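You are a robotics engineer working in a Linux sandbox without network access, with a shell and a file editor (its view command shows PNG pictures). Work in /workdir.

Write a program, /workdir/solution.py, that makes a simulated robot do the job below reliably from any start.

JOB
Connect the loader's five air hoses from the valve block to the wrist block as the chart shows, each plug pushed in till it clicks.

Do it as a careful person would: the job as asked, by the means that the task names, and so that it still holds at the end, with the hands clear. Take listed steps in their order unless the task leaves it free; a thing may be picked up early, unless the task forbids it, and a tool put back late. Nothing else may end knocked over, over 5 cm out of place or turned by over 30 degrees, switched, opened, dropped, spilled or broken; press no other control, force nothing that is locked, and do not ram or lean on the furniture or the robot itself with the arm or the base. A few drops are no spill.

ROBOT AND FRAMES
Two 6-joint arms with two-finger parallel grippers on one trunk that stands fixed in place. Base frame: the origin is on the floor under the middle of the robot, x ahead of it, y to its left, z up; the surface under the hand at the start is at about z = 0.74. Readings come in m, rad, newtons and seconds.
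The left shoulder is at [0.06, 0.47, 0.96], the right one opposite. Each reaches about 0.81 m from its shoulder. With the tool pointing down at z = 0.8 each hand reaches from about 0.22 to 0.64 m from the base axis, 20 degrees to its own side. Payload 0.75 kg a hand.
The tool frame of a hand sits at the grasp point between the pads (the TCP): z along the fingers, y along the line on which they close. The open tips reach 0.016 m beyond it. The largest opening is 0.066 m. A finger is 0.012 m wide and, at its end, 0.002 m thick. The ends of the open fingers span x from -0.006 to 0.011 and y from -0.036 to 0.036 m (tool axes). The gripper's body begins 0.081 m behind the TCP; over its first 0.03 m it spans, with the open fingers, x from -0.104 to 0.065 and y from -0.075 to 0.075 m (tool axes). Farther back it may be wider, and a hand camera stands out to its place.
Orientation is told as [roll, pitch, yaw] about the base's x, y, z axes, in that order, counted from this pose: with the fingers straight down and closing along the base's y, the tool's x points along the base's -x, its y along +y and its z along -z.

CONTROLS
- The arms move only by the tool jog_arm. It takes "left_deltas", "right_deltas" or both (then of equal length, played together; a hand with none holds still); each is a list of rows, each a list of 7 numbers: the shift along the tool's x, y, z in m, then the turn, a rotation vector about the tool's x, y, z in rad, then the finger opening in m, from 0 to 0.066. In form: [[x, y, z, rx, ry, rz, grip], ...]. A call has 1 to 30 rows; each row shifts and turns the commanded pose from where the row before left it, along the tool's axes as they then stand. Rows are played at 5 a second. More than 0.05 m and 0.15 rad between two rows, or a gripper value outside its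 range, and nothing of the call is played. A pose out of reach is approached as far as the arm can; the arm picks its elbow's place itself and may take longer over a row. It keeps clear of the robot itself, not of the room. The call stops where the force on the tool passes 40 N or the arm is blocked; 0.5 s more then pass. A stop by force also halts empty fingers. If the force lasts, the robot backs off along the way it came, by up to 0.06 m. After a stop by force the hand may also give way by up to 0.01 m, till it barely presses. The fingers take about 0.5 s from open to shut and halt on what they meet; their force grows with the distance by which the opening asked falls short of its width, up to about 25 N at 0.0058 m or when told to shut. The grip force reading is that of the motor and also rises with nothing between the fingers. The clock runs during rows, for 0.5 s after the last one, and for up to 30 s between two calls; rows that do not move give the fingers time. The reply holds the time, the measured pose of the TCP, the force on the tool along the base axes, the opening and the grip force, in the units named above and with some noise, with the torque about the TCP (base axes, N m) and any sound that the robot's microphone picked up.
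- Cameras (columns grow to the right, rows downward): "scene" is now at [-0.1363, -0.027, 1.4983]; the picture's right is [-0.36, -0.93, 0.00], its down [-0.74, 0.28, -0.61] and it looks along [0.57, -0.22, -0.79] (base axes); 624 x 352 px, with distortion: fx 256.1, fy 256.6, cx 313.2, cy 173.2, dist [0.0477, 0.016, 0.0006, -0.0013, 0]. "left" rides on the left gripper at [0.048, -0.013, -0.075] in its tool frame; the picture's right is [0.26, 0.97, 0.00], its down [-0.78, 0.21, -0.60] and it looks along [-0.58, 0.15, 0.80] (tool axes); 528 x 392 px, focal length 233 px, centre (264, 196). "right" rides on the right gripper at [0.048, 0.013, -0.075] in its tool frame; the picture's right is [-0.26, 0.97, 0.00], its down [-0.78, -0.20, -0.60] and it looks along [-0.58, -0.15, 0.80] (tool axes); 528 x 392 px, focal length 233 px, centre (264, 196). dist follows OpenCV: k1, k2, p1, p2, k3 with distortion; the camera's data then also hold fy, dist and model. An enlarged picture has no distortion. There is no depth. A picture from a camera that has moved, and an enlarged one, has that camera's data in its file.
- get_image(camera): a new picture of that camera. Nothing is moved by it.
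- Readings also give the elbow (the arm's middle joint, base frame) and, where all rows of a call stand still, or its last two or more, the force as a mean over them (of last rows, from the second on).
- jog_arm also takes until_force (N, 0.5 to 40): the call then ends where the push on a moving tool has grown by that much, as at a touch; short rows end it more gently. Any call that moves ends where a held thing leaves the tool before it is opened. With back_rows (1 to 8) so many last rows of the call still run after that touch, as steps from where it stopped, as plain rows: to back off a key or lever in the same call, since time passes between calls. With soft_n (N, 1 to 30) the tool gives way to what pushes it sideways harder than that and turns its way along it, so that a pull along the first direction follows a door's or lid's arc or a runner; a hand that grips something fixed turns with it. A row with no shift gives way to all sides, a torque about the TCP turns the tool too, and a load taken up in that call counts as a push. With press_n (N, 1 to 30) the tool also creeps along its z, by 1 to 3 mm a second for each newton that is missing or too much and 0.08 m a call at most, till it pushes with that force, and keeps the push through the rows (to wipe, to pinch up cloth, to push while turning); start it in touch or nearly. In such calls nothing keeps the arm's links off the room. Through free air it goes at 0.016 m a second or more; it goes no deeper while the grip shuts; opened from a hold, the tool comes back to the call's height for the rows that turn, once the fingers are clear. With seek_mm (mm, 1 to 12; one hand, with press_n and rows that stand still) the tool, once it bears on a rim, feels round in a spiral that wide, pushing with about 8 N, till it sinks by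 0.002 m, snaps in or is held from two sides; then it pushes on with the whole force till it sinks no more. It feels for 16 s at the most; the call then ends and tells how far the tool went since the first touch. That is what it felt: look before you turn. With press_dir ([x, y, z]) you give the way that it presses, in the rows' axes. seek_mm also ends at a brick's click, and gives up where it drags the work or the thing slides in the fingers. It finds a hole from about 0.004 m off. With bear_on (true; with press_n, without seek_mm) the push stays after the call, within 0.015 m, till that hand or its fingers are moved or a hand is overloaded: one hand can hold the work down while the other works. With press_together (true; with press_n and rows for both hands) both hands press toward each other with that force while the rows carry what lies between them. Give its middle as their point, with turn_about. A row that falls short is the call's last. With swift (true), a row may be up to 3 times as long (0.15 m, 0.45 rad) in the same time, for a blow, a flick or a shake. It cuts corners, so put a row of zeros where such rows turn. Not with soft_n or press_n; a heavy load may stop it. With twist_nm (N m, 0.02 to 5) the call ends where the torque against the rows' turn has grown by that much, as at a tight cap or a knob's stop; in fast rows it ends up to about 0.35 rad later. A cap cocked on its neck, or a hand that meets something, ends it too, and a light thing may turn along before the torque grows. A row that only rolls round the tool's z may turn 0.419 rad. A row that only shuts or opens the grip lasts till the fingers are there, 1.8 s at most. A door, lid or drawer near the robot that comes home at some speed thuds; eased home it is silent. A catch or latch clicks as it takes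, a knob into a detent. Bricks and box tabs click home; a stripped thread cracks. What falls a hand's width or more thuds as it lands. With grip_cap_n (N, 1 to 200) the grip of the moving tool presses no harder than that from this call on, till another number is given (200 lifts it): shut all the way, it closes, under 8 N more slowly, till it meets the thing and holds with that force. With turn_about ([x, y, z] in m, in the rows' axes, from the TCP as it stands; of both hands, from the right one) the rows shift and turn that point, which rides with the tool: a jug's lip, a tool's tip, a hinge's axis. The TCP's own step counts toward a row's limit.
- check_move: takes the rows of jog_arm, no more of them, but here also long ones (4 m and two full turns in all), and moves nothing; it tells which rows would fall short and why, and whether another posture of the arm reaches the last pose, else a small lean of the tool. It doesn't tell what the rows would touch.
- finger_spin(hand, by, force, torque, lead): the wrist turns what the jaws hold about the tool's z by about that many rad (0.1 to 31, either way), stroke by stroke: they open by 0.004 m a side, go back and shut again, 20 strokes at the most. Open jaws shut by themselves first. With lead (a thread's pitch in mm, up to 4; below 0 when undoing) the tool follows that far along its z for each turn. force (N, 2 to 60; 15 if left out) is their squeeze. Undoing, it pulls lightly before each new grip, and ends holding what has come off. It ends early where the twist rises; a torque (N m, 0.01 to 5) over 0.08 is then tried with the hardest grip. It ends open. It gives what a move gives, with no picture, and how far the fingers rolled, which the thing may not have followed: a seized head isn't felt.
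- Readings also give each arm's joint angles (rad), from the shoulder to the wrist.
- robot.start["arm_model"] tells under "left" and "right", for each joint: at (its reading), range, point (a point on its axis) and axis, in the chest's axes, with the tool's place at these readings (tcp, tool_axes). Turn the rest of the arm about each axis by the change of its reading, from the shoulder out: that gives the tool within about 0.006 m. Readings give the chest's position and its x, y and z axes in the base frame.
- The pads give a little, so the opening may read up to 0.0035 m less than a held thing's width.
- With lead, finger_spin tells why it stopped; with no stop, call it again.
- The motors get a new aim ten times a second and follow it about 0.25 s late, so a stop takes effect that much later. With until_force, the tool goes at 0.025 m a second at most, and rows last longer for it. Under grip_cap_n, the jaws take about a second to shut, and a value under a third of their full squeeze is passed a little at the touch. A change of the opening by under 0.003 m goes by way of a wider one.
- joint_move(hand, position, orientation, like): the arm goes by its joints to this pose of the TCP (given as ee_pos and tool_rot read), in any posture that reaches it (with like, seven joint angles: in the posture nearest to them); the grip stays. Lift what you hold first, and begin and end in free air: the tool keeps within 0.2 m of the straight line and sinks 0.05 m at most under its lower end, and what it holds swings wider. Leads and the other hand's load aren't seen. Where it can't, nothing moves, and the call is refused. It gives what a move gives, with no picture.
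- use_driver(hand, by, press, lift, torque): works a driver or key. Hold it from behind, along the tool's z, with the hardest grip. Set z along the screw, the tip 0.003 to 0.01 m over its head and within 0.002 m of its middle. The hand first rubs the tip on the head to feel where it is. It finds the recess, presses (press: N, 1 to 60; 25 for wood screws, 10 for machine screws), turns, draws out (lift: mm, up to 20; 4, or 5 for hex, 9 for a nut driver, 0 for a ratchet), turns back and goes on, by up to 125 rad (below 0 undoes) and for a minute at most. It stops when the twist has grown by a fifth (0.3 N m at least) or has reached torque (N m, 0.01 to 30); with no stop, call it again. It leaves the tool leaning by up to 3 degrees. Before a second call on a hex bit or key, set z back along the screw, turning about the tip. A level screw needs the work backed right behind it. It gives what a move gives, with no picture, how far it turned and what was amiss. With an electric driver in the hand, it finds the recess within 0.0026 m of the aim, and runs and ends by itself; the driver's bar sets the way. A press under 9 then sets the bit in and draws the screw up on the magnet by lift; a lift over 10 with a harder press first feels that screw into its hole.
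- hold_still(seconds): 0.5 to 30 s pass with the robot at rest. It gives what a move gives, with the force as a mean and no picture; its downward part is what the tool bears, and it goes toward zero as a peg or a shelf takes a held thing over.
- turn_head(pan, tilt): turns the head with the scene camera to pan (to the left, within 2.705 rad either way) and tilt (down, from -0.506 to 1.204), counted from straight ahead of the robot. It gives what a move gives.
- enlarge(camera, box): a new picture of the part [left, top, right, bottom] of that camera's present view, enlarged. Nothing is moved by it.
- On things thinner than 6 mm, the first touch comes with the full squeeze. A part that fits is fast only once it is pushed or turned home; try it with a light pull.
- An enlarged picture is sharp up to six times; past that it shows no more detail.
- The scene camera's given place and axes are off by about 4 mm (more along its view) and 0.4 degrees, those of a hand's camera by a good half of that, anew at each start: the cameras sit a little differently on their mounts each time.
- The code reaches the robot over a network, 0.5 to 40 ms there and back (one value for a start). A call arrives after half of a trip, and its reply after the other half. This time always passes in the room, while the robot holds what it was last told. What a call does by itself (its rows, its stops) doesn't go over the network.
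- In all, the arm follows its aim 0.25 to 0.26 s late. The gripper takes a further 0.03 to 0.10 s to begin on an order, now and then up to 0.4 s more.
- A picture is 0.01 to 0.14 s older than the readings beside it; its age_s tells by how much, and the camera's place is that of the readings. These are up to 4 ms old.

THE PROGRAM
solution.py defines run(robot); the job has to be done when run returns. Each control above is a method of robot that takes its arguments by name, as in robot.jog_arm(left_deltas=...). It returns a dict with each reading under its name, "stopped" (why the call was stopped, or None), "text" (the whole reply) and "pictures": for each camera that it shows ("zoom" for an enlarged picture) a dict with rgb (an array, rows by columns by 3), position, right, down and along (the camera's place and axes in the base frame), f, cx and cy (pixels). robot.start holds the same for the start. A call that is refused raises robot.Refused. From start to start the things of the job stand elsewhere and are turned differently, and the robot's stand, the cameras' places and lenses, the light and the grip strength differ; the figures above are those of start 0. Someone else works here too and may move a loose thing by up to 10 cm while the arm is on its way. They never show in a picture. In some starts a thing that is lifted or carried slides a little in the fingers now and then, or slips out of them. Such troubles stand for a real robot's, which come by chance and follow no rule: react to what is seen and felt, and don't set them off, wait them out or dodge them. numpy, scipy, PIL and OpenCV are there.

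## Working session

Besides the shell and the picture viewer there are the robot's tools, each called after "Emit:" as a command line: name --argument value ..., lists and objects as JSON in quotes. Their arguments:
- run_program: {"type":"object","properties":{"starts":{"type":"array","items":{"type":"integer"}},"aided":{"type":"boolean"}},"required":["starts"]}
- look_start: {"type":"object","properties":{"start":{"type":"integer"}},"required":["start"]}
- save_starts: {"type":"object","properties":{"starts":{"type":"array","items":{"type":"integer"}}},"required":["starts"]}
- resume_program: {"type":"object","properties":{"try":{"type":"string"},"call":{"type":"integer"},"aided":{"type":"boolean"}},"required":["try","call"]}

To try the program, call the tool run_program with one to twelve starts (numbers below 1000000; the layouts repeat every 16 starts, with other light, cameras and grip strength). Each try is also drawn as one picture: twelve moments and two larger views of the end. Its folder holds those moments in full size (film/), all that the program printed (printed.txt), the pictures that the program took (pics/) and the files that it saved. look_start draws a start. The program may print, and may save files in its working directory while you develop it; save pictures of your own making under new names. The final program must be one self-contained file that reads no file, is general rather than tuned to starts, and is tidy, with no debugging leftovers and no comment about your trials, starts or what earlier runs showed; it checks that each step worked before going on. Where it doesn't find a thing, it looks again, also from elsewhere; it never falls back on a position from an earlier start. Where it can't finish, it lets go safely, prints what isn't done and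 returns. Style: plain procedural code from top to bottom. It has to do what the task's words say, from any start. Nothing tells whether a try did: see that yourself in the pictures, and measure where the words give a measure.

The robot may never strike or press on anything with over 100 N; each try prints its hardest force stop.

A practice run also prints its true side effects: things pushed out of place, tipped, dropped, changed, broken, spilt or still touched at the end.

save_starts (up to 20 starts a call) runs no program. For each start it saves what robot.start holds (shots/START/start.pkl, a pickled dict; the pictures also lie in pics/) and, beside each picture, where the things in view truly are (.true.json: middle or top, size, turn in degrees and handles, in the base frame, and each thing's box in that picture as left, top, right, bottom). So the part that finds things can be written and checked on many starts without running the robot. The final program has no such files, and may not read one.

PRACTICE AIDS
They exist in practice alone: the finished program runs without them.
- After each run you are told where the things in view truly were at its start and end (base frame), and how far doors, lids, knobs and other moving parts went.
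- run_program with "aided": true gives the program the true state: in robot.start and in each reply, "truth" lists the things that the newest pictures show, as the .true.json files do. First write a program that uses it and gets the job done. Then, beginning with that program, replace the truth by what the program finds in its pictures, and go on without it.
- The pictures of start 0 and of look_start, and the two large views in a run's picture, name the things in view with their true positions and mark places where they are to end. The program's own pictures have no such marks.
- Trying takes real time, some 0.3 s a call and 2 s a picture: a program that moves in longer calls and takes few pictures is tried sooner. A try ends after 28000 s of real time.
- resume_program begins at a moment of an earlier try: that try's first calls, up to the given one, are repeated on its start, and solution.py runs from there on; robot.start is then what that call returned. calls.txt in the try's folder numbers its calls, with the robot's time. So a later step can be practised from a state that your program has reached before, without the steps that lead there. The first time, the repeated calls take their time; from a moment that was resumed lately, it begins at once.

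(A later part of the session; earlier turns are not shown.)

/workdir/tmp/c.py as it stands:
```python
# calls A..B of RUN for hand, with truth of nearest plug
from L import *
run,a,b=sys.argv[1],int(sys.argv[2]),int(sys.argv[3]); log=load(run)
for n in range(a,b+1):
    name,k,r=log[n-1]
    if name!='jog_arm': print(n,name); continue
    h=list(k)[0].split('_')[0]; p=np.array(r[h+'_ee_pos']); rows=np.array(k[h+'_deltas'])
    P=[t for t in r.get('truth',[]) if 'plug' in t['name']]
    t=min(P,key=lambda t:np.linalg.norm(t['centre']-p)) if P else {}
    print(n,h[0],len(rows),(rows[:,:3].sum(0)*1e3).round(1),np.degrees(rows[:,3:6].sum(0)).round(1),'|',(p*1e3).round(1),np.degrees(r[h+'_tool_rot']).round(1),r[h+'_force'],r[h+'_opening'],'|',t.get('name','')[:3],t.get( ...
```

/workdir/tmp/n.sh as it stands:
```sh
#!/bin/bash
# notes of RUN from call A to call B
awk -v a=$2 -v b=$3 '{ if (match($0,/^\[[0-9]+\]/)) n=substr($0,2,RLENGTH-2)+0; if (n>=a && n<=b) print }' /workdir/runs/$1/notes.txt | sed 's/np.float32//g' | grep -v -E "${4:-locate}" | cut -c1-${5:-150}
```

View /workdir/runs/024_start12/film.png

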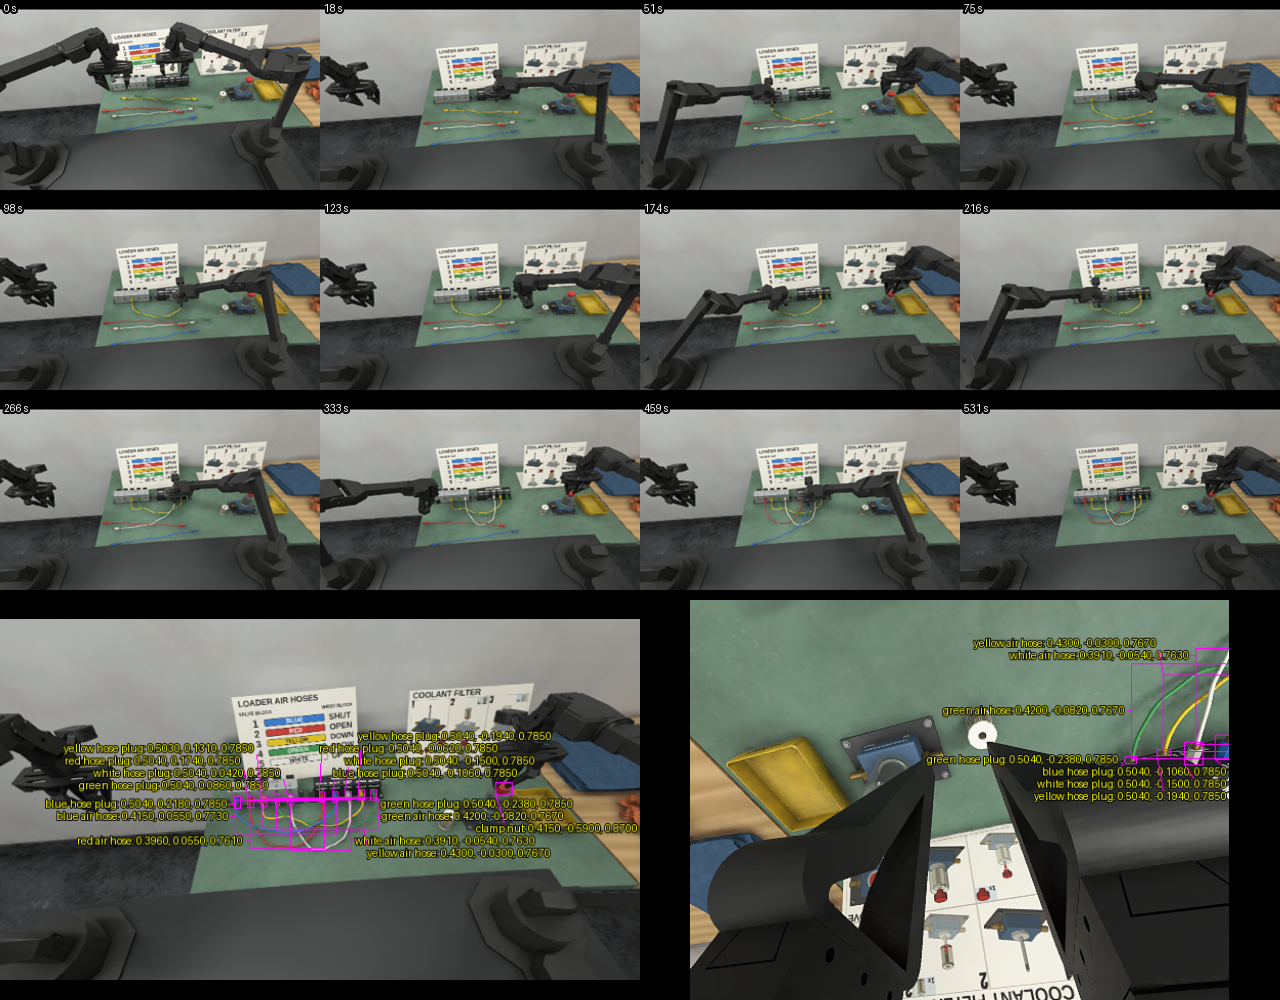

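```bash
cd /workdir; echo S1; tmp/n.sh 024_start1 476 553 'locate|glide|push|ring ' 220; echo; echo S15; tmp/n.sh 024_start15 434 490 'locate|glide|push|ring ' 200
```

```text
S1
[479] ports b0 -1.0 r0 -1.0 y0 -1.2 w0 -0.2 b1 -0.2 r1 0.4 y1 1.2 g1 -0.4 w1 1.2
[481] plugs 
     ('green', 0) [0.227 0.039] 108 risk 0.00
[482] check left every row is in reach
[482] plan ('green', 0) left pitch 26.0 roll 16.0 cost 0.962
[485] close 0.5567 [ 4.27   3.312 -1.31 ] [ 1.27  -2.688 -1.31 ] [-0.342  0.94  -0.017] [(0.93280274)]
[485] rooms [100. 100. 100. 100. 100. 100. 100.]
[486] check left every row is in reach
[486] plan ('green', 0) left pitch 26.0 roll 16.0 cost 0.904
[488] close 0.6098 [-1.306  0.597 -1.099] [ 1.694 -2.403 -2.409] [-0.329  0.944 -0.01 ] [(0.8164251)]
[489]   touch [ 1.583 -0.608 -8.017] [  6.7 -12.4  -4.3]
[490]   touch [ 1.217 -0.794 -6.162] [  7.  -14.1  -4.6]
[491]   touch [-0.054 -1.576 -2.782] [  5.7 -13.3  -4.8]
[492]   touch [-0.352 -1.221 -1.134] [  7.4 -12.8  -5.1]
[493]   touch [-0.685 -0.799 -0.721] [  7.1 -12.4  -3.1]
[494]   touch [-0.797  0.231 -0.338] [ 4.9 -7.9 -1.5]
[495]   touch [-0.904  1.348 -0.161] [  5.8 -10.2   2. ]
[496]   touch [-1.077  2.429 -0.195] [-0.3  1.1  1.6]
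[497]   touch [-0.558  2.291 -0.144] [-3.5  9.1  5.2]
[498]   touch [-0.54   2.201 -0.182] [0.7 0.2 8. ]
[499] gripped 0.0141 32.8 [-2.356 -0.405 12.763]
[501] hold 0.585 [-3.816  1.861 14.629] [-0.912  0.008  0.41 ] 0.0141
[501] insert ('green', 0) roll -8.0 0.078
[501] well 10.6436 14.6287 [12.289 12.857 10.806 11.763 14.629]
[503] STOP left None ['left hand out of reach, approached as far as the arm can: row 3 (row 3: the arm is stretched; short by 0.011 m and 0.122 rad)']
[504] STOP left None ['left hand out of reach, approached as far as the arm can: row 1 (row 1: joint 2, 5 at its end (1 is at the shoulder); short by 0.01 m and 0.0 rad)']
[506] error left [-5.509  0.243 -1.698] [-1.204  1.276 -0.094]
[509] hold 0.5497 [-3.325  1.6   12.563] [-0.914  0.029  0.405] 0.0141
[509] sight [0.525 1.02  0.106] nose [-33.95    3.239   0.857]
[509] well 9.0673 12.5626 [12.289 12.857 10.806 11.763 14.629]
[513] hold 0.5287 [-3.945  1.703 13.608] [-0.918  0.031  0.396] 0.0141
[513] sight [-0.034 -0.273  0.36 ] nose [-11.143  -0.567   0.281]
[513] well 10.0561 13.6082 [12.289 12.857 10.806 11.763 14.629]
[530] STOP left stopped in row 3 (left hand): the arm was blocked; the commanded pose is now the measured one []
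[534] hold 0.526 [-2.355  1.723 12.421] [-0.917  0.032  0.397] 0.0141
[534] sight [-0.107 -0.086 -0.136] nose [-38.264   1.491   0.974]
[534] well 8.105 12.4206 [12.289 12.857 10.806 11.763 14.629]
[538] hold 0.5513 [-2.497  1.643 13.314] [-0.95  -0.016  0.311] 0.0141
[538] sight [-0.284 -0.159  0.459] nose [-13.117  -2.436   2.62 ]
[538] well 8.8647 13.3142 [12.289 12.857 10.806 11.763 14.629]
[549] HEARD snap
[551]   eased [12.78   0.489 -1.2  ] [-6.6  3.5  4.9]
[553] == after ('green', 0) seated 569.9

S15
[434] == after ('green', 0) seated 447.1
[438] ports b0 -0.6 r0 -1.0 y0 0.0 g0 0.0 w0 0.4 b1 -0.2 r1 0.0 y1 0.6 w1 0.4
[440] plugs
[442] plugs 
     ('green', 1) [ 0.216 -0.268] -112 risk 0.00
[443] check right right hand would fall short: row 3 (row 3: the arm would meet the robot's body; short by 0.011 m and 0.0 rad; no clear posture reaches the last pose from here; it does with the tool 
[444] check right right hand would fall short: row 3 (row 3: the arm would meet the robot's body; short by 0.053 m and 0.0 rad; no clear posture reaches the last pose from here; it does with the tool 
[445] check right right hand would fall short: row 3 (row 3: the arm would meet the robot's body; short by 0.007 m and 0.0 rad; no clear posture reaches the last pose from here; it does with the tool 
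[446] check right right hand would fall short: row 3 (row 3: the arm would meet the robot's body; short by 0.021 m and 0.0 rad; no clear posture reaches the last pose from here; it does with the tool 
[447] check right every row is in reach
[447] plan ('green', 1) right pitch 26.0 roll -16.0 cost 0.9646
[450] close 0.4962 [ 1.723 -0.391 -3.042] [-0.277  1.609 -3.042] [-0.418 -0.907 -0.046] [(0.9212641)]
[450] rooms [23.293 18.362 29.444 23.299 38.787 24.328 47.484]
[451] check right right hand would fall short: row 3 (row 3: the arm would meet the robot's body; short by 0.021 m and 0.0 rad; no clear posture reaches the last pose from here; it does with the tool 
[452] check right right hand would fall short: row 3 (row 3: the arm would meet the robot's body; short by 0.025 m and 0.0 rad; no clear posture reaches the last pose from here; it does with the tool 
[453] check right right hand would fall short: row 3 (row 3: the arm would meet the robot's body; short by 0.039 m and 0.0 rad; no clear posture reaches the last pose from here; it does with the tool 
[454] check right every row is in reach
[454] plan ('green', 1) right pitch 26.0 roll -16.0 cost 0.9646
[456] close 0.5813 [0.477 0.566 1.22 ] [ 0.477  2.566 -1.823] [-0.428 -0.902 -0.048] [(0.86015356)]
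[457]   touch [ -0.038   0.424 -14.327] [1.8 1.7 1.1]
[458]   touch [ 0.394  0.71  -9.305] [1.4 2.  1.3]
[459]   touch [-0.115  0.558 -6.809] [1.3 1.6 5.9]
[460]   touch [-0.045  0.673 -6.764] [ 4.   2.2 10.9]
[461] gripped 0.0141 33.2 [-2.461  2.018 20.158]
[463] hold 0.5572 [-2.553  2.105 19.532] [-0.897  0.005  0.442] 0.014
[463] insert ('green', 1) roll -16.0 0.3427
[463] well 11.7095 19.5316 [15.46  17.632 17.995 17.504 19.532]
[466] error right [8.916 0.957 3.616] [-2.199 -1.09   0.197]
[469] hold 0.5901 [-3.36   1.477 21.736] [-0.887 -0.02   0.462] 0.014
[469] sight [1.788 0.979 2.037] nose [-29.016  -2.555   0.716]
[469] well 12.4143 21.7364 [15.46  17.632 17.995 17.504 19.532]
[470] lay [ 0.409 -0.265  0.765]
[473]   touch [ -1.793   3.895 -58.419] [2. 1. 3.]
[474]   touch [  2.136   1.439 -52.205] [0.1 0.9 2.8]
[475]   touch [  0.538  -1.002 -44.355] [-0.3  0.2  1.7]
[476]   touch [  1.176  -0.351 -35.902] [-0.7 -0.1  2.1]
[477]   touch [  0.991  -1.063 -28.018] [-1.6 -1.7  2. ]
[478]   touch [ -0.367   1.028 -20.121] [0.1 1.2 2.9]
[479]   touch [ -0.607  -1.948 -10.604] [-3.1 -1.2  2.8]
[480]   touch [-0.035 -0.025 -7.43 ] [-0.6 -0.4  2.5]
[481]   touch [ 1.789 -2.6   -3.275] [-4.3 -3.5  1.4]
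[482]   touch [ 0.693 -1.777 -1.362] [-5.5 -4.4  4.4]
[483]   touch [-1.284  3.058 -0.504] [-2.3  0.   5.5]
[484]   touch [-1.399  3.197 -0.107] [-4.3 -2.5  8.3]
[486] == after ('green', 1) FAILED 497.4
[490] ports b0 -0.6 r0 -1.0 y0 0.0 g0 0.0 w0 0.4 b1 -0.2 r1 -0.2 y1 0.6 w1 0.4
```

```bash
cd /workdir; echo S13; tmp/n.sh 024_start13 483 600 'locate|ring ' 200; echo S10; tmp/n.sh 024_start10 55 150 'locate|ring |glide' 160
```

```text
S13
[483] == after ('green', 0) seated 491.4
[487] ports b0 -0.2 r0 -0.4 y0 0.2 g0 -1.2 w0 -0.2 b1 0.0 r1 -0.6 y1 0.0 w1 -0.2
[489] plugs
[491] plugs 
     ('green', 1) [ 0.191 -0.261] -116 risk 0.00
[492] check right right hand would fall short: row 3 (row 3: the arm would meet the robot's body; short by 0.046 m and 0.0 rad; no clear posture reaches the last pose from here; it does with the tool 
[493] check right right hand would fall short: row 3 (row 3: the arm would meet the robot's body; short by 0.052 m and 0.0 rad; no clear posture reaches the last pose from here)
[494] check right right hand would fall short: row 2, 3 (row 2: the arm would meet the robot's body; short by 0.005 m and 0.0 rad; no clear posture reaches the last pose from here)
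[495] check right right hand would fall short: row 3 (row 3: the arm would meet the robot's body; short by 0.023 m and 0.0 rad; no clear posture reaches the last pose from here; it does with the tool 
[496] check right right hand would fall short: row 3 (row 3: the arm would meet the robot's body; short by 0.031 m and 0.0 rad; no clear posture reaches the last pose from here; it does with the tool 
[497] check right right hand would fall short: row 3 (row 3: the arm would meet the robot's body; short by 0.038 m and 0.0 rad; no clear posture reaches the last pose from here; it does with the tool 
[498] check right right hand would fall short: row 3 (row 3: the arm would meet the robot's body; short by 0.009 m and 0.0 rad; no clear posture reaches the last pose from here; it does with the tool 
[499] check right right hand would fall short: row 3 (row 3: the arm would meet the robot's body; short by 0.01 m and 0.0 rad; no clear posture reaches the last pose from here; it does with the tool t
[500] check right right hand would fall short: row 3 (row 3: the arm would meet the robot's body; short by 0.015 m and 0.0 rad; no clear posture reaches the last pose from here; it does with the tool 
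[501] check right right hand would fall short: row 3 (row 3: the arm would meet the robot's body; short by 0.005 m and 0.0 rad; another posture of the arm reaches the last pose)
[502] check right right hand would fall short: row 3 (row 3: the arm would meet the robot's body; short by 0.006 m and 0.0 rad; another posture of the arm reaches the last pose)
[503] check right right hand would fall short: row 3 (row 3: the arm would meet the robot's body; short by 0.007 m and 0.0 rad; no clear posture reaches the last pose from here; it does with the tool 
[506] plugs
[507] open place [ 0.229 -0.193  0.748] [ 0.289 -0.193  0.748] room 0.04 plug [ 0.221 -0.207  0.748] anchor [0.478 0.034 0.785]
[508] check right right hand would fall short: row 3 (row 3: the arm would meet the robot's body; short by 0.012 m and 0.0 rad; no clear posture reaches the last pose from here; it does with the tool 
[508] open place [ 0.235 -0.179  0.748] [ 0.295 -0.149  0.748] room 0.04 plug [ 0.221 -0.207  0.748] anchor [0.478 0.034 0.785]
[509] check right right hand would fall short: row 3 (row 3: the arm would meet the robot's body; short by 0.012 m and 0.0 rad; no clear posture reaches the last pose from here; it does with the tool 
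[509] open place [ 0.243 -0.165  0.748] [ 0.313 -0.165  0.748] room 0.04 plug [ 0.221 -0.207  0.748] anchor [0.478 0.034 0.785]
[510] check right right hand would fall short: row 3 (row 3: the arm would meet the robot's body; short by 0.013 m and 0.0 rad; no clear posture reaches the last pose from here; it does with the tool 
[510] open place [ 0.253 -0.151  0.748] [ 0.333 -0.171  0.748] room 0.04 plug [ 0.221 -0.207  0.748] anchor [0.478 0.034 0.785]
[511] check right every row is in reach
[512] check right every row is in reach
[512] pull ('green', 1) right (array([ 0.253, -0.151,  0.748]), np.float64(1.0471975511965976), array([ 0.08, -0.02,  0.  ]))
[515] hose seen [ 2. -2.  0.] 0.0 0.0747
[517] hose seen [ 0. -2.  0.] 0.0 0.0774
[519]   touch [  4.891   2.982 -11.495] [-1.9 -2.4  2.8]
[520]   touch [ 2.348  1.407 -9.333] [-3.6 -3.3  2.2]
[521]   touch [ 0.511  1.058 -5.873] [-3.  -4.1  1.3]
[522]   touch [ 0.094 -0.228 -2.554] [-3.2 -3.5  2.5]
[523]   touch [ 0.263 -0.264 -0.757] [-4.8 -5.3  6.1]
[524]   touch [ 0.047 -0.474 -0.618] [-5.3 -6.3 18.4]
[525] pinched 0.0037 32.9
[527] pulled 0.0051 0.0 [ 0.4 -0.9 -4.1]
[528] pulled 0.0051 0.1 [-3.8 -2.8  1.3]
[529] pulled 0.0051 0.1 [-0.2  0.   2.8]
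[535] ports b0 -0.2 r0 -0.4 y0 0.2 g0 -1.2 w0 -0.2 b1 0.0 r1 -0.6 y1 0.0 w1 -0.2
[537] plugs
[539] plugs 
     ('green', 1) [ 0.191 -0.26 ] -120 risk 0.00
[540] check right right hand would fall short: row 3 (row 3: the arm would meet the robot's body; short by 0.037 m and 0.0 rad; no clear posture reaches the last pose from here; it does with the tool 
[541] check right right hand would fall short: row 3 (row 3: the arm would meet the robot's body; short by 0.044 m and 0.0 rad; no clear posture reaches the last pose from here; it does with the tool 
[542] check right right hand would fall short: row 3 (row 3: the arm would meet the robot's body; short by 0.052 m and 0.0 rad; no clear posture reaches the last pose from here; it does with the tool 
[543] check right right hand would fall short: row 3 (row 3: the arm would meet the robot's body; short by 0.013 m and 0.0 rad; no clear posture reaches the last pose from here; it does with the tool 
[544] check right right hand would fall short: row 3 (row 3: the arm would meet the robot's body; short by 0.021 m and 0.0 rad; no clear posture reaches the last pose from here; it does with the tool 
[545] check right right hand would fall short: row 3 (row 3: the arm would meet the robot's body; short by 0.031 m and 0.0 rad; no clear posture reaches the last pose from here; it does with the tool 
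[546] check right every row is in reach
[546] plan ('green', 1) right pitch 26.0 roll -24.0 cost 1.7464
[549] close 0.5442 [7.534 4.029 2.383] [6.534 6.029 2.383] [-0.505 -0.862 -0.049] [(0.88850516)]
[549] rooms [ 0.     0.     5.188  5.584 15.213 11.161 22.062]
[550] check right right hand would fall short: row 3 (row 3: the arm would meet the robot's body; short by 0.041 m and 0.0 rad; no clear posture reaches the last pose from here)
[551] check right right hand would fall short: row 3 (row 3: the arm would meet the robot's body; short by 0.048 m and 0.0 rad; no clear posture reaches the last pose from here)
[552] check right right hand would fall short: row 3 (row 3: the arm would meet the robot's body; short by 0.056 m and 0.0 rad; no clear posture reaches the last pose from here)
[553] check right right hand would fall short: row 3 (row 3: the arm would meet the robot's body; short by 0.016 m and 0.0 rad; no clear posture reaches the last pose from here; it does with the tool 
[554] check right right hand would fall short: row 3 (row 3: the arm would meet the robot's body; short by 0.024 m and 0.0 rad; no clear posture reaches the last pose from here; it does with the tool 
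[555] check right right hand would fall short: row 3 (row 3: the arm would meet the robot's body; short by 0.035 m and 0.0 rad; no clear posture reaches the last pose from here)
[556] check right right hand would fall short: row 3 (row 3: the arm would meet the robot's body; short by 0.006 m and 0.0 rad; no clear posture reaches the last pose from here; it does with the tool 
[557] check right right hand would fall short: row 3 (row 3: the arm would meet the robot's body; short by 0.007 m and 0.0 rad; no clear posture reaches the last pose from here; it does with the tool 
[558] check right right hand would fall short: row 3 (row 3: the arm would meet the robot's body; short by 0.011 m and 0.0 rad; no clear posture reaches the last pose from here; it does with the tool 
[559] check right every row is in reach
[559] plan ('green', 1) right pitch 26.0 roll -32.0 cost 2.8381
[559] part -0.012
[561]   touch [  1.165   2.892 -32.557] [0.3 0.6 2.9]
[562]   touch [ -0.381   0.023 -24.166] [ 1.2 -0.1  2.2]
[563]   touch [  1.493  -0.682 -16.325] [1.4 0.6 2.2]
[564]   touch [ 0.186 -0.27  -8.627] [1.  0.4 1.6]
[565]   touch [ 0.482 -0.305 -5.861] [1.3 0.4 1.4]
[566]   touch [ 0.237  0.279 -4.179] [5.8 1.7 6.1]
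[567]   touch [ 0.248  0.501 -4.076] [ 8.5  3.1 10. ]
[570]   draw [10.516 -5.885 -9.499] [ 1.7  8.8 10.1]
[571]   draw [ 6.904 -3.495 -9.136] [ 3.  14.7 13.2]
[572] close 0.5476 [-2.514 -4.127 -3.281] [ 5.486  3.873 -0.898] [-0.48  -0.877 -0.016] [(0.8088765)]
[573]   touch [  1.239   2.132 -10.261] [ 2.6  9.8 11.3]
[574]   touch [  0.316   2.464 -10.042] [ 3.6  8.3 14.9]
[575] gripped 0.0141 32.7 [ 1.838 -2.798 19.546]
[577] hold 0.5721 [-5.721 -0.953 24.088] [-0.897 -0.012  0.443] 0.0141
[577] insert ('green', 1) roll -16.0 0.3449
[577] well 11.4621 24.0883 [13.577 11.358 14.367 14.306 24.088]
[578] lay [ 0.409 -0.267  0.767]
[581]   touch [ -0.776   0.933 -53.397] [-1.3  0.   0.6]
[582]   touch [  0.14    1.086 -45.151] [0.2 0.7 1.3]
[583]   touch [ -0.162   0.446 -37.636] [0.2 0.9 2.5]
[584]   touch [  0.196  -0.752 -29.44 ] [0.5 1.5 1.2]
[585]   touch [  0.406  -0.82  -21.513] [-0.3 -0.2  2.2]
[586]   touch [  0.971  -0.883 -12.868] [-1.5 -1.9  1.7]
[587]   touch [-0.652 -1.682 -7.712] [-3.4 -2.   2.5]
[588]   touch [ 0.755 -1.381 -5.174] [-3.7 -3.3  2.5]
[589]   touch [-0.468  0.795 -1.685] [-1.6 -0.6  2.8]
[590]   touch [-0.826  0.437  0.614] [-2.3 -2.3  2. ]
[591]   touch [ 0.    -0.33   2.107] [-4.7 -3.6  5. ]
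[592]   touch [-0.104 -0.119  2.38 ] [-7.6 -3.4 10.6]
[594] == after ('green', 1) FAILED 581.1
[598] ports b0 -0.2 r0 -0.4 y0 0.2 g0 -1.2 w0 -0.2 b1 -0.2 r1 -0.6 y1 0.0 w1 -0.2
[600] plugs 
     ('green', 1) [ 0.424 -0.277] -44 risk 0.00
S10
[55]   push 2 [ 4.927 -0.278 -0.612] [-10.4   6.4   1.6] 0.0139 None
[56]   push 4 [ 7.847 -0.258 -0.851] [-6.8  1.   2.7] 0.0139 None
[57]   push 6 [ 8.569 -0.465 -0.685] [-17.1   7.5   3.2] 0.0139 None
[58]   push 8 [ 9.39  -0.58  -1.022] [-16.7   6.7   3.2] 0.0139 None
[59] HEARD snap
[59]   push 10 [13.438 -0.211 -0.867] [-20.3   7.6   2.6] 0.0139 snap
[60]   push 12 [13.745 -0.311 -1.151] [-26.9   8.7   2.2] 0.0139 None
[61]   eased [13.612 -0.214 -1.146] [-13.2   9.2   6.6]
[63] == after ('red', 0) seated 68.0
[67] ports r0 -0.4
[69] plugs 
     ('yellow', 0) [0.459 0.15 ] 76 risk 0.13 
     ('white', 0) [0.324 0.154] 84 risk 0.13 
     ('white', 1) [ 0.288 -0.306] -100 risk 0.15 
     ('blue', 1) [ 0.239 -0.308] -88 risk 0.13 
     ('red', 1) [ 0.406 -0.247] -76 risk 0.29 
     ('green', 0) [0.228 0.072] 100 risk 0.17 
     ('green', 1) [ 0.353 -0.371] -80 risk 0.31 
     ('blue', 0) [0.273 0.152] 88 risk 0.53 
     ('yellow', 1) [ 0.359 -0.3  ] -100 risk 1.68
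[70] check left every row is in reach
[70] plan ('yellow', 0) left pitch 20.0 roll -24.0 cost 4.4529
[73] close 0.4819 [-3.515 -3.071  0.103] [-0.515 -4.071  0.103] [ 0.22   0.975 -0.021] [(0.8254269)]
[73] rooms [ 0.     0.     0.    17.792  0.    26.607  6.484]
[74] check left every row is in reach
[74] plan ('yellow', 0) left pitch 14.0 roll -24.0 cost 4.2103
[74] part 0.032
[76]   touch [ -0.779   1.516 -26.684] [-3.8  2.1  0.4]
[77]   touch [  0.321  -1.743 -23.207] [-4.6  3.3  3.3]
[78]   touch [ -0.318  -1.784 -15.244] [-3.5  2.6  2.5]
[79]   touch [-0.075  0.097 -8.158] [-5.4  4.3  2. ]
[80]   touch [ 0.057  0.056 -5.239] [-5.2  4.1  1.6]
[81]   touch [-0.597  0.086 -2.157] [-4.5  3.4  2.8]
[82]   touch [-0.37  -0.113  0.924] [-3.7  3.3  2.9]
[83]   touch [ 1.648 -2.185  2.725] [-2.8  2.1  3.9]
[84]   touch [ 1.67  -2.144  2.814] [-6.   3.5  7.6]
[87]   draw [-31.251  -6.351   6.748] [-0.1  4.2  6.5]
[88]   draw [-30.911  -6.787   6.863] [-4.4 11.9 13.8]
[89]   draw [-25.044  -7.683   5.924] [-5.6 19.6 22.2]
[90]   draw [-9.35  -7.96   2.251] [-7.2 22.3 24. ]
[91] close 0.4966 [ 1.561  2.084 -0.675] [ 1.561  2.084 -0.675] [ 0.221  0.975 -0.028] []
[92]   touch [-0.049 -5.989  1.087] [ 1.3 14.  23.1]
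[93] gripped 0.0142 32.5 [-6.507  6.898 10.88 ]
[95] hold 0.6307 [-3.367  0.454 12.795] [-0.969 -0.001  0.246] 0.0142
[95] insert ('yellow', 0) roll -8.0 0.078
[95] well 8.7468 12.7946 [11.027 12.795]
[98] error left [-4.839  1.    -3.06 ] [-0.876  0.466  1.057]
[101] hold 0.5936 [-3.096  0.306 12.227] [-0.97   0.016  0.243] 0.0142
[101] sight [ 0.269 -0.159  0.324] nose [-31.361   1.302   0.152]
[101] well 7.6397 12.2269 [11.027 12.795]
[105] hold 0.627 [-3.231  0.307 12.551] [-0.971  0.016  0.237] 0.0142
[105] sight [ 0.125  0.082 -0.026] nose [-11.948   0.604   0.476]
[105] well 7.5374 12.5512 [11.027 12.795]
[112]   push 2 [ 6.508  0.397 -0.712] [-9.5  5.2  3.1] 0.0142 None
[113]   push 4 [ 7.81   0.189 -0.917] [-7.8  1.1  3.3] 0.0142 None
[114]   push 6 [ 8.32   0.127 -0.984] [-13.5   5.6   3.4] 0.0142 None
[115] HEARD snap
[115]   push 8 [11.49   0.147 -0.788] [-16.5   6.9   2.3] 0.0142 snap
[116]   push 10 [12.767  0.112 -1.049] [-20.7   8.2   3.5] 0.0142 None
[117]   eased [12.739  0.133 -0.943] [-13.8   9.7   7.1]
[119] == after ('yellow', 0) seated 128.4
[123] ports r0 1.8 y0 0.0
[126] error left [-3.524  1.672 -3.556] [-0.771  0.466  1.168]
[128] again ('red', 0) 0.4575 [ 1.914 -1.395 -1.607]
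[134] hold 0.6234 [-3.128  0.502 11.675] [-0.9    0.015  0.436] 0.0137
[134] sight [ 0.536 -1.571 -1.053] nose [9.948 0.009 0.074]
[135]   push 2 [10.036 -0.037 -0.086] [-8.2  5.3  4. ] 0.0137 None
[136]   push 4 [11.381 -0.109  0.08 ] [-7.4  1.9  4.6] 0.0137 None
[137]   push 6 [11.787 -0.199 -0.015] [-13.9   4.7   5.7] 0.0137 None
[138]   push 8 [11.681 -0.014 -0.145] [-14.9   3.2   6.3] 0.0137 None
[139]   push 10 [11.8   -0.113 -0.177] [-16.6   0.7   7.1] 0.0137 None
[140]   push 12 [11.793 -0.203 -0.307] [-18.9   3.3   6.1] 0.0137 None
[141]   push 14 [11.792 -0.181 -0.41 ] [-18.3   0.5   6.3] 0.0137 None
[142]   push 16 [12.726 -0.165  0.022] [-19.1   0.    5.9] 0.0137 None
[143]   push 18 [13.031 -0.447  0.027] [-23.2   1.2   4.6] 0.0137 None
[144]   push 20 [13.433 -0.567  0.03 ] [-29.5   8.1   2.4] 0.0137 None
[145]   push 22 [13.931 -0.453  0.227] [-30.4   7.3   1.6] 0.0137 None
[146]   push 24 [15.758 -0.586  0.623] [-29.    3.6   1. ] 0.0137 None
[147]   eased [16.004 -0.134  0.647] [-11.7   8.    7.8]
```

```bash
cd /workdir; tmp/n.sh 024_start1 509 552 'locate|ring ' 160; cd tmp; python3 c.py 024_start1 526 532 | cut -c1-260
```

```text
[509] hold 0.5497 [-3.325  1.6   12.563] [-0.914  0.029  0.405] 0.0141
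[509] sight [0.525 1.02  0.106] nose [-33.95    3.239   0.857]
[509] well 9.0673 12.5626 [12.289 12.857 10.806 11.763 14.629]
[510]   glide -0.023 [-21.837   0.33    0.562] [-6.8  8.1  1.6] None
[511]   glide -0.017 [-17.917   1.037  -0.467] [-3.9  4.7  2.6] None
[512]   glide -0.012 [-12.103  -0.345   0.37 ] [-6.4  7.3  1.3] None
[513] hold 0.5287 [-3.945  1.703 13.608] [-0.918  0.031  0.396] 0.0141
[513] sight [-0.034 -0.273  0.36 ] nose [-11.143  -0.567   0.281]
[513] well 10.0561 13.6082 [12.289 12.857 10.806 11.763 14.629]
[514]   glide -0.008 [-7.598  0.037  0.005] [-6.8  7.6  1.4] None
[515]   glide -0.005 [-5.407 -0.19   0.356] [-7.8  8.2  0.8] None
[516]   glide -0.002 [-1.807 -0.384  0.156] [-7.1  8.1  2.1] None
[517]   glide 0.001 [ 0.828 -0.927  0.964] [-4.5  2.8  2.3] None
[518]   glide 0.004 [ 1.174 -1.407 -1.012] [-8.7  9.2  2.2] None
[519]   glide 0.006 [ 4.023  0.476 -2.157] [-11.8  10.7   2.6] None
[520]   push 2 [ 6.268  0.598 -2.318] [-8.5  4.9  3.3] 0.0141 None
[521]   push 4 [ 7.268  0.148 -3.819] [-18.4  14.5   5.3] 0.0141 None
[522]   push 6 [ 7.425  0.069 -4.055] [-15.3   6.2   3.5] 0.0141 None
[523]   push 8 [ 8.071 -0.476 -4.814] [-10.5  -2.4   2.1] 0.0141 None
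[524]   push 10 [ 8.194 -0.522 -4.943] [-11.7  -1.8   1.7] 0.0141 None
[525]   push 12 [ 8.293 -0.322 -5.043] [-10.4  -6.3  -0.7] 0.0141 None
[526]   push 14 [ 8.516 -0.344 -5.173] [-10.5  -7.3  -1.3] 0.0141 None
[527]   push 16 [ 8.827 -0.441 -5.334] [-16.8  -3.1  -1.7] 0.0141 None
[528]   push 18 [ 9.005 -0.316 -5.306] [-16.   -6.1  -3. ] 0.0141 None
[529]   push 20 [ 9.327 -0.284 -5.034] [-15.8  -8.2  -3.9] 0.0141 None
[530] STOP left stopped in row 3 (left hand): the arm was blocked; the commanded pose is now the measured one []
[533]   glide -0.03 [-36.231   1.395   0.69 ] [-2.8  2.3 -2.7] None
[534] hold 0.526 [-2.355  1.723 12.421] [-0.917  0.032  0.397] 0.0141
[534] sight [-0.107 -0.086 -0.136] nose [-38.264   1.491   0.974]
[534] well 8.105 12.4206 [12.289 12.857 10.806 11.763 14.629]
[535]   glide -0.023 [-19.5    -2.38   13.768] [-6.4  7.6  0.6] None
[536]   glide -0.017 [-16.951  -1.976   5.105] [-6.8  8.8  2.2] None
[537]   glide -0.012 [-13.164  -1.128   0.37 ] [-6.8  7.6  1.7] None
[538] hold 0.5513 [-2.497  1.643 13.314] [-0.95  -0.016  0.311] 0.0141
[538] sight [-0.284 -0.159  0.459] nose [-13.117  -2.436   2.62 ]
[538] well 8.8647 13.3142 [12.289 12.857 10.806 11.763 14.629]
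[539]   glide -0.008 [-6.736  0.61  -0.324] [-7.5  7.9  1.5] None
[540]   glide -0.005 [-4.971 -0.779  0.197] [-8.8  8.7  1. ] None
[541]   glide -0.002 [-2.41   0.264 -0.504] [-8.   9.2  0.6] None
[542]   glide 0.001 [ 1.392 -0.294  0.098] [-8.7  7.7  1.5] None
[543]   glide 0.004 [ 2.639  0.789 -0.539] [-9.5 10.   1.5] None
[544]   glide 0.006 [ 5.566  0.727 -0.795] [-11.8  12.    1.6] None
[545]   push 2 [ 6.842  0.751 -0.599] [-9.2  7.6  2.8] 0.0141 None
[546]   push 4 [ 7.78   0.392 -0.601] [-12.7   7.8   3.6] 0.0141 None
[547]   push 6 [ 8.48   0.093 -0.801] [-21.1  14.2   3.5] 0.0141 None
[548]   push 8 [10.431  0.217 -0.664] [-15.2   6.7   1.4] 0.0141 None
[549] HEARD snap
[549]   push 10 [12.667  0.327 -0.765] [-23.2  12.2   2.5] 0.0141 snap
[550]   push 12 [12.767  0.227 -0.765] [-26.2  14.9   3.2] 0.0141 None
[551]   eased [12.78   0.489 -1.2  ] [-6.6  3.5  4.9]
526 l 4 [-7.   4.6 -0.6] [-0.1 -0.5 -0.5] | [489.   34.3 792.1] [ -6.4 -24.6   0.5] [-10.5, -7.3, -1.3] 0.0141 | gre [0.499, 0.036, 0.781] -77.0 101 
527 l 4 [-7.1  4.5 -0.6] [-0.1 -0.4 -0.5] | [489.3  34.4 791.9] [ -6.2 -24.7   0.1] [-16.8, -3.1, -1.7] 0.0141 | gre [0.499, 0.036, 0.781] -76.0 101 
528 l 4 [-7.3  4.5 -0.7] [-0.1 -0.4 -0.6] | [489.5  34.4 792. ] [ -6.5 -24.6   0.5] [-16.0, -6.1, -3.0] 0.0141 | gre [0.499, 0.036, 0.781] -77.0 101 
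529 l 4 [-7.1  4.5 -0.7] [-0.2 -0.5 -0.5] | [489.8  34.5 792.2] [ -6.5 -24.7   0.4] [-15.8, -8.2, -3.9] 0.0141 | gre [0.499, 0.037, 0.781] -77.0 101 
530 l 4 [-7.2  4.5 -0.5] [-0.2 -0.4 -0.5] | [490.2  34.9 792.4] [ -6.4 -24.9   0.5] [-0.1, 2.6, 0.0] 0.0141 | gre [0.499, 0.036, 0.781] -77.0 101 
531 l 7 [ 22.7  -0.9 -10.5] [0. 0. 0.] | [466.4  35.8 782.6] [ -5.8 -24.6   0.3] [7.2, -9.9, -4.1] 0.0141 | gre [0.476, 0.037, 0.771] -84.0 96 
532 l 2 [ 13.8  -3.3 -22.2] [ 0.6 -0.1 -0.5] | [443.3  35.  797.2] [ -6.8 -24.6   0.8] [6.6, -8.7, -3.3] 0.0141 | gre [0.453, 0.036, 0.785] -84.0 96 
```

```bash
cd /workdir; cat > tmp/lat.py <<'E'
import sys,re,numpy as np
rows=[]
for r in sys.argv[1:]:
    cur=[]
    for l in open(f'/workdir/{r}/notes.txt'):
        m=re.match(r'\[(\d+)\]\s+push (\d+) \[([^\]]*)\] \[([^\]]*)\] (\S+) (.*)',l)
        if m:
            f=int(m[2]); o=np.array(m[3].split(),float); F=np.array(m[4].split(),float)
            if f==2: cur=[]; rows.append((r,int(m[1]),cur))
            cur.append((f,o,F,'snap' in m[6]))
S=[]
for r,n,c in rows:
    snap=[k for k,x in enumerate(c) if x[3]]
    lat=max(np.hypot(*x[1][1:]) for x in c[:snap[0]+1 if snap else None])
    S.append((lat,c[snap[0]][0] if snap else 99,c[snap[0]][1][0] if snap else c[-1][1][0],r,n))
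print(len(S),'lat pct',np.percentile([s[0] for s in S],[50,90,97,100]))
print('force',np.bincount([s[1]//2 for s in S if s[1]<99]))
print('depth at snap',np.percentile([s[2] for s in S if s[1]<99],[0,5,50,95,100]))
for s in sorted(S)[-8:]: print(s)
print([s for s in S if s[1]>14])
E
python3 tmp/lat.py runs/023_* runs/024_* | sed 's/np.float64//g' | cut -c1-900
```

```text
182 lat pct [1.13705415 2.37969476 3.10870301 5.35219927]
force [ 0  0  0  5 51 88 21  8  3  2]
depth at snap [ 9.651   11.07285 12.919   14.65835 15.651  ]
((2.663609956431309), 10, (12.123), 'runs/024_start13', 411)
((2.950754649238055), 14, (12.053), 'runs/023_start7', 361)
((3.2278570290519375), 16, (9.651), 'runs/023_start14', 472)
((3.4111295783068694), 14, (15.651), 'runs/024_start13', 311)
((3.540332329033533), 18, (15.605), 'runs/023_start13', 258)
((3.668796532924659), 99, (5.892), 'runs/023_start0', 320)
((3.9997886194147814), 16, (13.928), 'runs/024_start7', 100)
((5.352199267590847), 99, (9.327), 'runs/024_start1', 520)
[((3.668796532924659), 99, (5.892), 'runs/023_start0', 320), ((2.6394067515258044), 99, (18.337), 'runs/023_start12', 646), ((3.540332329033533), 18, (15.605), 'runs/023_start13', 258), ((3.2278570290519375), 16, (9.651), 'runs/023_start14', 472), ((2.4803034088594886), 18, (14.815), 'runs/024_start1', 350), ((5.352199267590847), 99, (9.327), 'runs/024_start1', 520), ((0.8552923476800198), 99, (15.758), 'runs/024_start10', 135), ((2.3817558649030337), 16, (15.379), 'runs/024_start13', 161), ((3.9997886194147814), 16, (13.928), 'runs/024_start7', 100)]
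```

```bash
cd /workdir; tmp/n.sh 024_start12 152 185 'locate|ring |glide' 160; cat tmp/ed.py; cat tmp/T.py | head -40
```

```text
[155] ports y0 0.0 y1 -0.2 g1 0.4
[157] plugs 
     ('green', 0) [0.449 0.103] 52 risk 1.00 
     ('white', 1) [ 0.324 -0.236] -88 risk 1.00 
     ('red', 0) [0.362 0.281] 88 risk 1.03 
     ('white', 0) [0.32 0.22] 88 risk 1.01 
     ('blue', 1) [ 0.267 -0.238] -84 risk 1.00 
     ('blue', 0) [0.226 0.216] 92 risk 1.00 
     ('red', 1) [ 0.309 -0.167] -108 risk 1.93
[158] check left every row is in reach
[158] plan ('green', 0) left pitch 26.0 roll 0.0 cost 0.033
[161] close 0.4807 [-1.086  2.75   2.753] [-3.086 -6.25   2.753] [0.536 0.844 0.011] [(0.8846965)]
[161] rooms [0.    0.258 0.    5.824 0.    4.656 0.   ]
[162] check left every row is in reach
[162] plan ('green', 0) left pitch 26.0 roll 0.0 cost 0.1077
[162] part 0.032
[164]   touch [  5.147   1.835 -24.855] [ 1.2 -4.2 -1. ]
[165]   touch [  3.74   -0.046 -19.607] [ 0.5 -4.9 -1.5]
[166]   touch [  2.078  -0.915 -16.349] [  4.  -10.6   2.5]
[167]   touch [  0.563  -0.617 -15.833] [-1.9 -2.3  4.6]
[168]   touch [ -0.393  -2.336 -15.032] [-8.   3.6  9.4]
[171]   draw [-25.944   0.819  -2.237] [-6.7  9.8  1. ]
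[172]   draw [-14.546   0.758 -10.132] [-5.3  8.8  1.5]
[173]   draw [ -7.771   0.203 -13.548] [-6.1 10.5  2.8]
[174]   draw [  0.401  -0.052 -16.421] [-6.9  9.   2.2]
[175] close 0.4795 [10.053  4.77  -3.485] [-0.947 -4.23  -0.733] [0.5   0.866 0.01 ] [(0.8256548)]
[176]   touch [  7.21    2.824 -18.057] [-8.1 10.4  2. ]
[177]   touch [  3.829   0.008 -12.847] [-3.9  4.1  2.9]
[178]   touch [  3.396  -1.017 -11.857] [-2.   0.4  2.1]
[179]   touch [ 0.568 -0.115 -7.252] [ 2.6 -6.6  3. ]
[180]   touch [ 0.441  1.142 -5.743] [-6.5  6.   3.9]
[181]   touch [ 0.447  0.932 -5.19 ] [-8.1  6.2  6.5]
[182] gripped 0.0162 33.3 [-2.709 -1.324 18.9  ]
[184] hold 0.6045 [-3.956 -0.603 16.084] [-0.899  0.016  0.437] 0.016
[184] insert ('green', 0) roll 0.0 0.0
[184] well 11.2531 16.0837 [13.788 16.084]
import re
P1,P2,P3,P4=['/workdir/src/%s.py'%p for p in ('p1_vision','p2_plugs','p3_motion','p4_job')]
def sub(path, old, new):
    s=open(path).read(); assert s.count(old)==1,(path,old,s.count(old)); open(path,'w').write(s.replace(old,new))
def fn(path,name,new):
    s=open(path).read(); m=re.search(r'^def '+name+r'\(.*?(?=\n\n\n|\n?\Z)',s,re.S|re.M); assert m,name
    open(path,'w').write(s[:m.start()]+new.strip('\n')+s[m.end():])
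# chosen table views of a run: python3 T.py RUN k1 k2 ... (indices into the list of rounds), or call numbers with c prefix
from L import *
run=sys.argv[1]; log=load(run); I=tables(run,log); print(I)
pick=[min(I,key=lambda i:abs(i-int(a))) for a in sys.argv[2:]]
mont([top(run,log,i,res=0.0011) for i in pick],'/workdir/tmp/a.png',2)
```

```bash
cd /workdir; for a in "024_start7 96 108" "023_start13 254 267" "024_start13 308 318" "023_start14 469 480" "024_start1 347 359"; do set -- $a; echo $a; tmp/n.sh $1 $2 $3 'locate|ring|HEARD|well|hold' 100 | awk '{printf "%s ", $0; print ""}' | cut -c1-90 > tmp/x1.txt; (cd tmp; python3 c.py $1 $2 $3 | sed 's/.*| \([a-z]\{3\} \[\)/\1/' | cut -c1-50 > x2.txt); paste tmp/x1.txt tmp/x2.txt; done
```

```text
024_start7 96 108
[96]   glide -0.002 [-1.33   0.388  0.702] [-5.5 -3.6  0.3] None 	red [0.493, -0.213, 0.784] 94.0 92 
[97]   glide 0.001 [-0.351  0.702  0.529] [-7.2 -3.7  3.2] None 	red [0.494, -0.213, 0.784] 94.0 92 
[98]   glide 0.004 [ 1.809  0.592 -1.244] [-11.4  -5.1   4.4] None 	red [0.496, -0.213, 0.783] 97.0 94 
[99]   glide 0.006 [ 3.374  0.643 -2.418] [-12.5  -5.4   4.8] None 	red [0.497, -0.212, 0.783] 99.0 96 
[100]   push 2 [ 3.838  1.05  -3.365] [-13.4  -3.7   3.2] 0.014 None 	red [0.498, -0.212, 0.782] 100.0 97 
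[101]   push 4 [ 4.256  0.918 -3.594] [-13.4  -4.1   3.7] 0.014 None 	red [0.498, -0.212, 0.782] 101.0 98 
[102]   push 6 [ 4.975  0.785 -3.922] [-16.2  -3.6   3.6] 0.014 None 	red [0.498, -0.212, 0.782] 102.0 98 
[103]   push 8 [ 5.796  0.494 -3.715] [-18.6  -3.6   2.4] 0.014 None 	red [0.499, -0.213, 0.782] 103.0 99 
[104]   push 10 [ 6.094  0.541 -3.719] [-21.2  -4.4   2.3] 0.014 None 	red [0.499, -0.213, 0.782] 103.0 99 
[105]   push 12 [ 7.949  0.297 -3.171] [-18.6  -1.9   0.8] 0.014 None 	red [0.499, -0.213, 0.782] 102.0 98 
[106]   push 14 [ 8.865  0.4   -2.5  ] [-28.4  -7.6   1.9] 0.014 None 	red [0.5, -0.213, 0.782] 101.0 97 
[107]   push 16 [13.928  0.687  0.515] [-23.5  -5.    1.4] 0.014 snap 	red [0.504, -0.213, 0.784] 95.0 92 snap
[108]   push 18 [18.203  1.15   0.774] [-31.2  -7.9   4.3] 0.014 None 	red [0.504, -0.212, 0.785] 92.0 91 
023_start13 254 267
[254]   glide -0.002 [-1.688 -0.213  0.229] [-6.2 -4.8  1.1] None 	blu [0.49, -0.157, 0.784] 93.0 90 
[255]   glide 0.001 [0.907 0.406 0.129] [-5.6 -4.6  1.7] None 	blu [0.493, -0.156, 0.784] 93.0 90 
[256]   glide 0.004 [ 2.71   0.092 -0.173] [-7.8 -6.5  4.3] None 	blu [0.494, -0.156, 0.784] 99.0 91 
[257]   glide 0.006 [ 3.975 -0.055 -1.311] [-9.9 -6.5  3.2] None 	blu [0.495, -0.156, 0.784] 111.0 93 
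[258]   push 2 [ 6.033 -0.359 -2.674] [-11.7  -6.7   4.3] 0.0162 None 	blu [0.497, -0.157, 0.783] 124.0 95 
[259]   push 4 [ 6.533 -0.292 -3.373] [-14.7  -8.3   3.6] 0.0162 None 	blu [0.498, -0.157, 0.782] 132.0 97 
[260]   push 6 [ 7.032 -0.341 -3.482] [-14.4  -5.1   2.2] 0.0162 None 	blu [0.498, -0.157, 0.782] 132.0 97 
[261]   push 8 [ 7.451 -0.447 -3.512] [-14.3  -5.5   1.4] 0.0162 None 	blu [0.499, -0.157, 0.782] 133.0 97 
[262]   push 10 [ 7.868 -0.502 -3.445] [-13.8  -2.    0.9] 0.0162 None 	blu [0.499, -0.157, 0.782] 133.0 97 
[263]   push 12 [ 8.589 -0.455 -2.863] [-17.5  -2.8  -0.2] 0.0162 None 	blu [0.5, -0.157, 0.783] 131.0 97 
[264]   push 14 [ 9.198 -0.425 -2.931] [-17.4  -1.6  -0.4] 0.0162 None 	blu [0.5, -0.157, 0.783] 131.0 97 
[265]   push 16 [10.22  -0.844 -2.466] [-20.4  -3.2   1. ] 0.0161 None 	blu [0.501, -0.157, 0.783] 128.0 96 
[266]   push 18 [15.605 -0.404  1.179] [-17.3  -0.9  -1.1] 0.0161 snap 	blu [0.504, -0.157, 0.785] 90.0 90 snap
[267]   push 20 [21.313  0.185  3.525] [-27.5  -6.9  -1.6] 0.0161 None 	blu [0.504, -0.157, 0.785] 80.0 88 
024_start13 308 318
[308]   glide 0.001 [ 0.71   0.084 -0.282] [-6.6  8.2  0.9] None 	whi [0.492, -0.008, 0.785] -91.0 90 
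[309]   glide 0.004 [ 2.867 -0.345 -1.669] [-8.1  9.1  1.4] None 	whi [0.494, -0.008, 0.784] -86.0 91 
[310]   glide 0.006 [ 4.61  -0.213 -1.767] [-10.4  12.4   3.1] None 	whi [0.495, -0.008, 0.784] -86.0 91 
[311]   push 2 [ 7.29   0.098 -2.063] [-12.9  13.4   1.9] 0.016 None 	whi [0.498, -0.008, 0.784] -85.0 92 
[312]   push 4 [ 7.94  -0.248 -2.02 ] [-15.   11.4   3.2] 0.016 None 	whi [0.498, -0.008, 0.784] -84.0 92 
[313]   push 6 [ 8.752 -0.334 -3.145] [-9.9  1.8  2.1] 0.016 None 	whi [0.499, -0.009, 0.784] -80.0 94 
[314]   push 8 [ 9.139 -0.187 -3.406] [-13.1   5.    1.6] 0.0159 None 	whi [0.5, -0.008, 0.783] -79.0 94 
[315]   push 10 [ 9.543  0.026 -3.353] [-14.1   3.1   0.7] 0.0159 None 	whi [0.5, -0.008, 0.783] -80.0 94 
[316]   push 12 [10.181 -0.088 -2.856] [-16.2   4.3   0.3] 0.0159 None 	whi [0.5, -0.008, 0.784] -80.0 94 
[317]   push 14 [15.651  0.681 -0.22 ] [-14.2  -1.4   1.2] 0.014 snap 	whi [0.504, -0.008, 0.785] -91.0 90 snap
[318]   push 16 [15.903  0.537 -0.518] [-29.3  15.    1.4] 0.014 None 	whi [0.504, -0.008, 0.785] -91.0 90 
023_start14 469 480
[469]   glide 0.001 [-0.578  0.909  0.572] [-8.1 -2.5  3.9] None 	gre [0.494, -0.288, 0.785] -90.0 91 
[470]   glide 0.004 [2.997 0.754 0.382] [-10.7  -3.9   3.3] None 	gre [0.498, -0.288, 0.785] -90.0 91 
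[471]   glide 0.006 [ 3.603  0.38  -0.902] [-12.   -4.2   5.9] None 	gre [0.498, -0.288, 0.784] -90.0 93 
[472]   push 2 [ 4.476  0.531 -2.99 ] [-15.   -2.9   8. ] 0.0143 None 	gre [0.499, -0.288, 0.783] -90.0 96 
[473]   push 4 [ 4.674  0.579 -3.096] [-14.9  -1.7   5.1] 0.0143 None 	gre [0.499, -0.288, 0.783] -90.0 97 
[474]   push 6 [ 5.002  0.375 -3.206] [-15.3  -0.6   3.8] 0.0143 None 	gre [0.499, -0.288, 0.783] -90.0 97 
[475]   push 8 [ 5.525  0.263 -3.132] [-17.   -1.5   2.8] 0.0143 None 	gre [0.5, -0.288, 0.783] -90.0 97 
[476]   push 10 [ 5.707  0.507 -3.086] [-19.5  -0.8   2.6] 0.0143 None 	gre [0.5, -0.288, 0.783] -90.0 97 
[477]   push 12 [ 5.907  0.476 -2.985] [-20.1  -1.8  -0.7] 0.0143 None 	gre [0.5, -0.288, 0.783] -90.0 97 
[478]   push 14 [ 8.162  0.449 -2.401] [-16.1   1.   -1.3] 0.0143 None 	gre [0.502, -0.288, 0.783] -90.0 96 
[479]   push 16 [ 9.651  0.599 -1.232] [-22.1  -1.8  -0.5] 0.0143 snap 	gre [0.504, -0.288, 0.784] -89.0 94 snap
[480]   push 18 [10.82   0.8    0.064] [-28.8  -3.    2.1] 0.0143 None 	gre [0.504, -0.288, 0.785] -90.0 91 
024_start1 347 359
[347]   glide 0.001 [ 0.641 -0.776 -0.691] [-5.9 -6.8  2.6] None 	blu [0.494, -0.157, 0.783] 99.0 96 
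[348]   glide 0.004 [ 2.202 -0.639 -0.723] [-6.4 -4.5  2.4] None 	blu [0.495, -0.156, 0.783] 99.0 95 
[349]   glide 0.006 [ 4.026 -1.067 -0.557] [-10.   -7.9   3.7] None 	blu [0.497, -0.156, 0.783] 99.0 95 
[350]   push 2 [ 4.563 -0.986 -0.533] [-11.4  -6.2   5.7] 0.014 None 	blu [0.498, -0.157, 0.783] 99.0 96 
[351]   push 4 [ 5.561 -1.282 -1.547] [-16.7  -8.1   6.7] 0.014 None 	blu [0.499, -0.157, 0.782] 102.0 98 
[352]   push 6 [ 5.75  -1.337 -1.605] [-18.4  -8.5   4.4] 0.014 None 	blu [0.499, -0.157, 0.782] 102.0 98 
[353]   push 8 [ 6.061 -1.503 -1.542] [-18.   -6.3   4.3] 0.014 None 	blu [0.499, -0.157, 0.782] 102.0 98 
[354]   push 10 [ 6.345 -1.55  -1.754] [-20.2  -5.6   4.4] 0.014 None 	blu [0.5, -0.156, 0.782] 102.0 98 
[355]   push 12 [ 6.862 -1.657 -1.783] [-25.8 -10.5   5. ] 0.014 None 	blu [0.5, -0.157, 0.782] 102.0 98 
[356]   push 14 [ 7.576 -1.788 -1.719] [-28.4 -11.4   5.7] 0.014 None 	blu [0.5, -0.157, 0.782] 102.0 98 
[357]   push 16 [ 9.573 -1.63  -1.081] [-26.9  -8.9   5.2] 0.014 None 	blu [0.502, -0.157, 0.782] 102.0 98 
[358]   push 18 [14.815 -1.106  1.755] [-29.3 -10.    5. ] 0.0141 snap 	blu [0.504, -0.156, 0.785] 92.0 91 snap
[359]   push 20 [21.55  -1.569  1.858] [-30.6 -10.6   2.8] 0.014 None 	blu [0.504, -0.156, 0.785] 90.0 90 
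```

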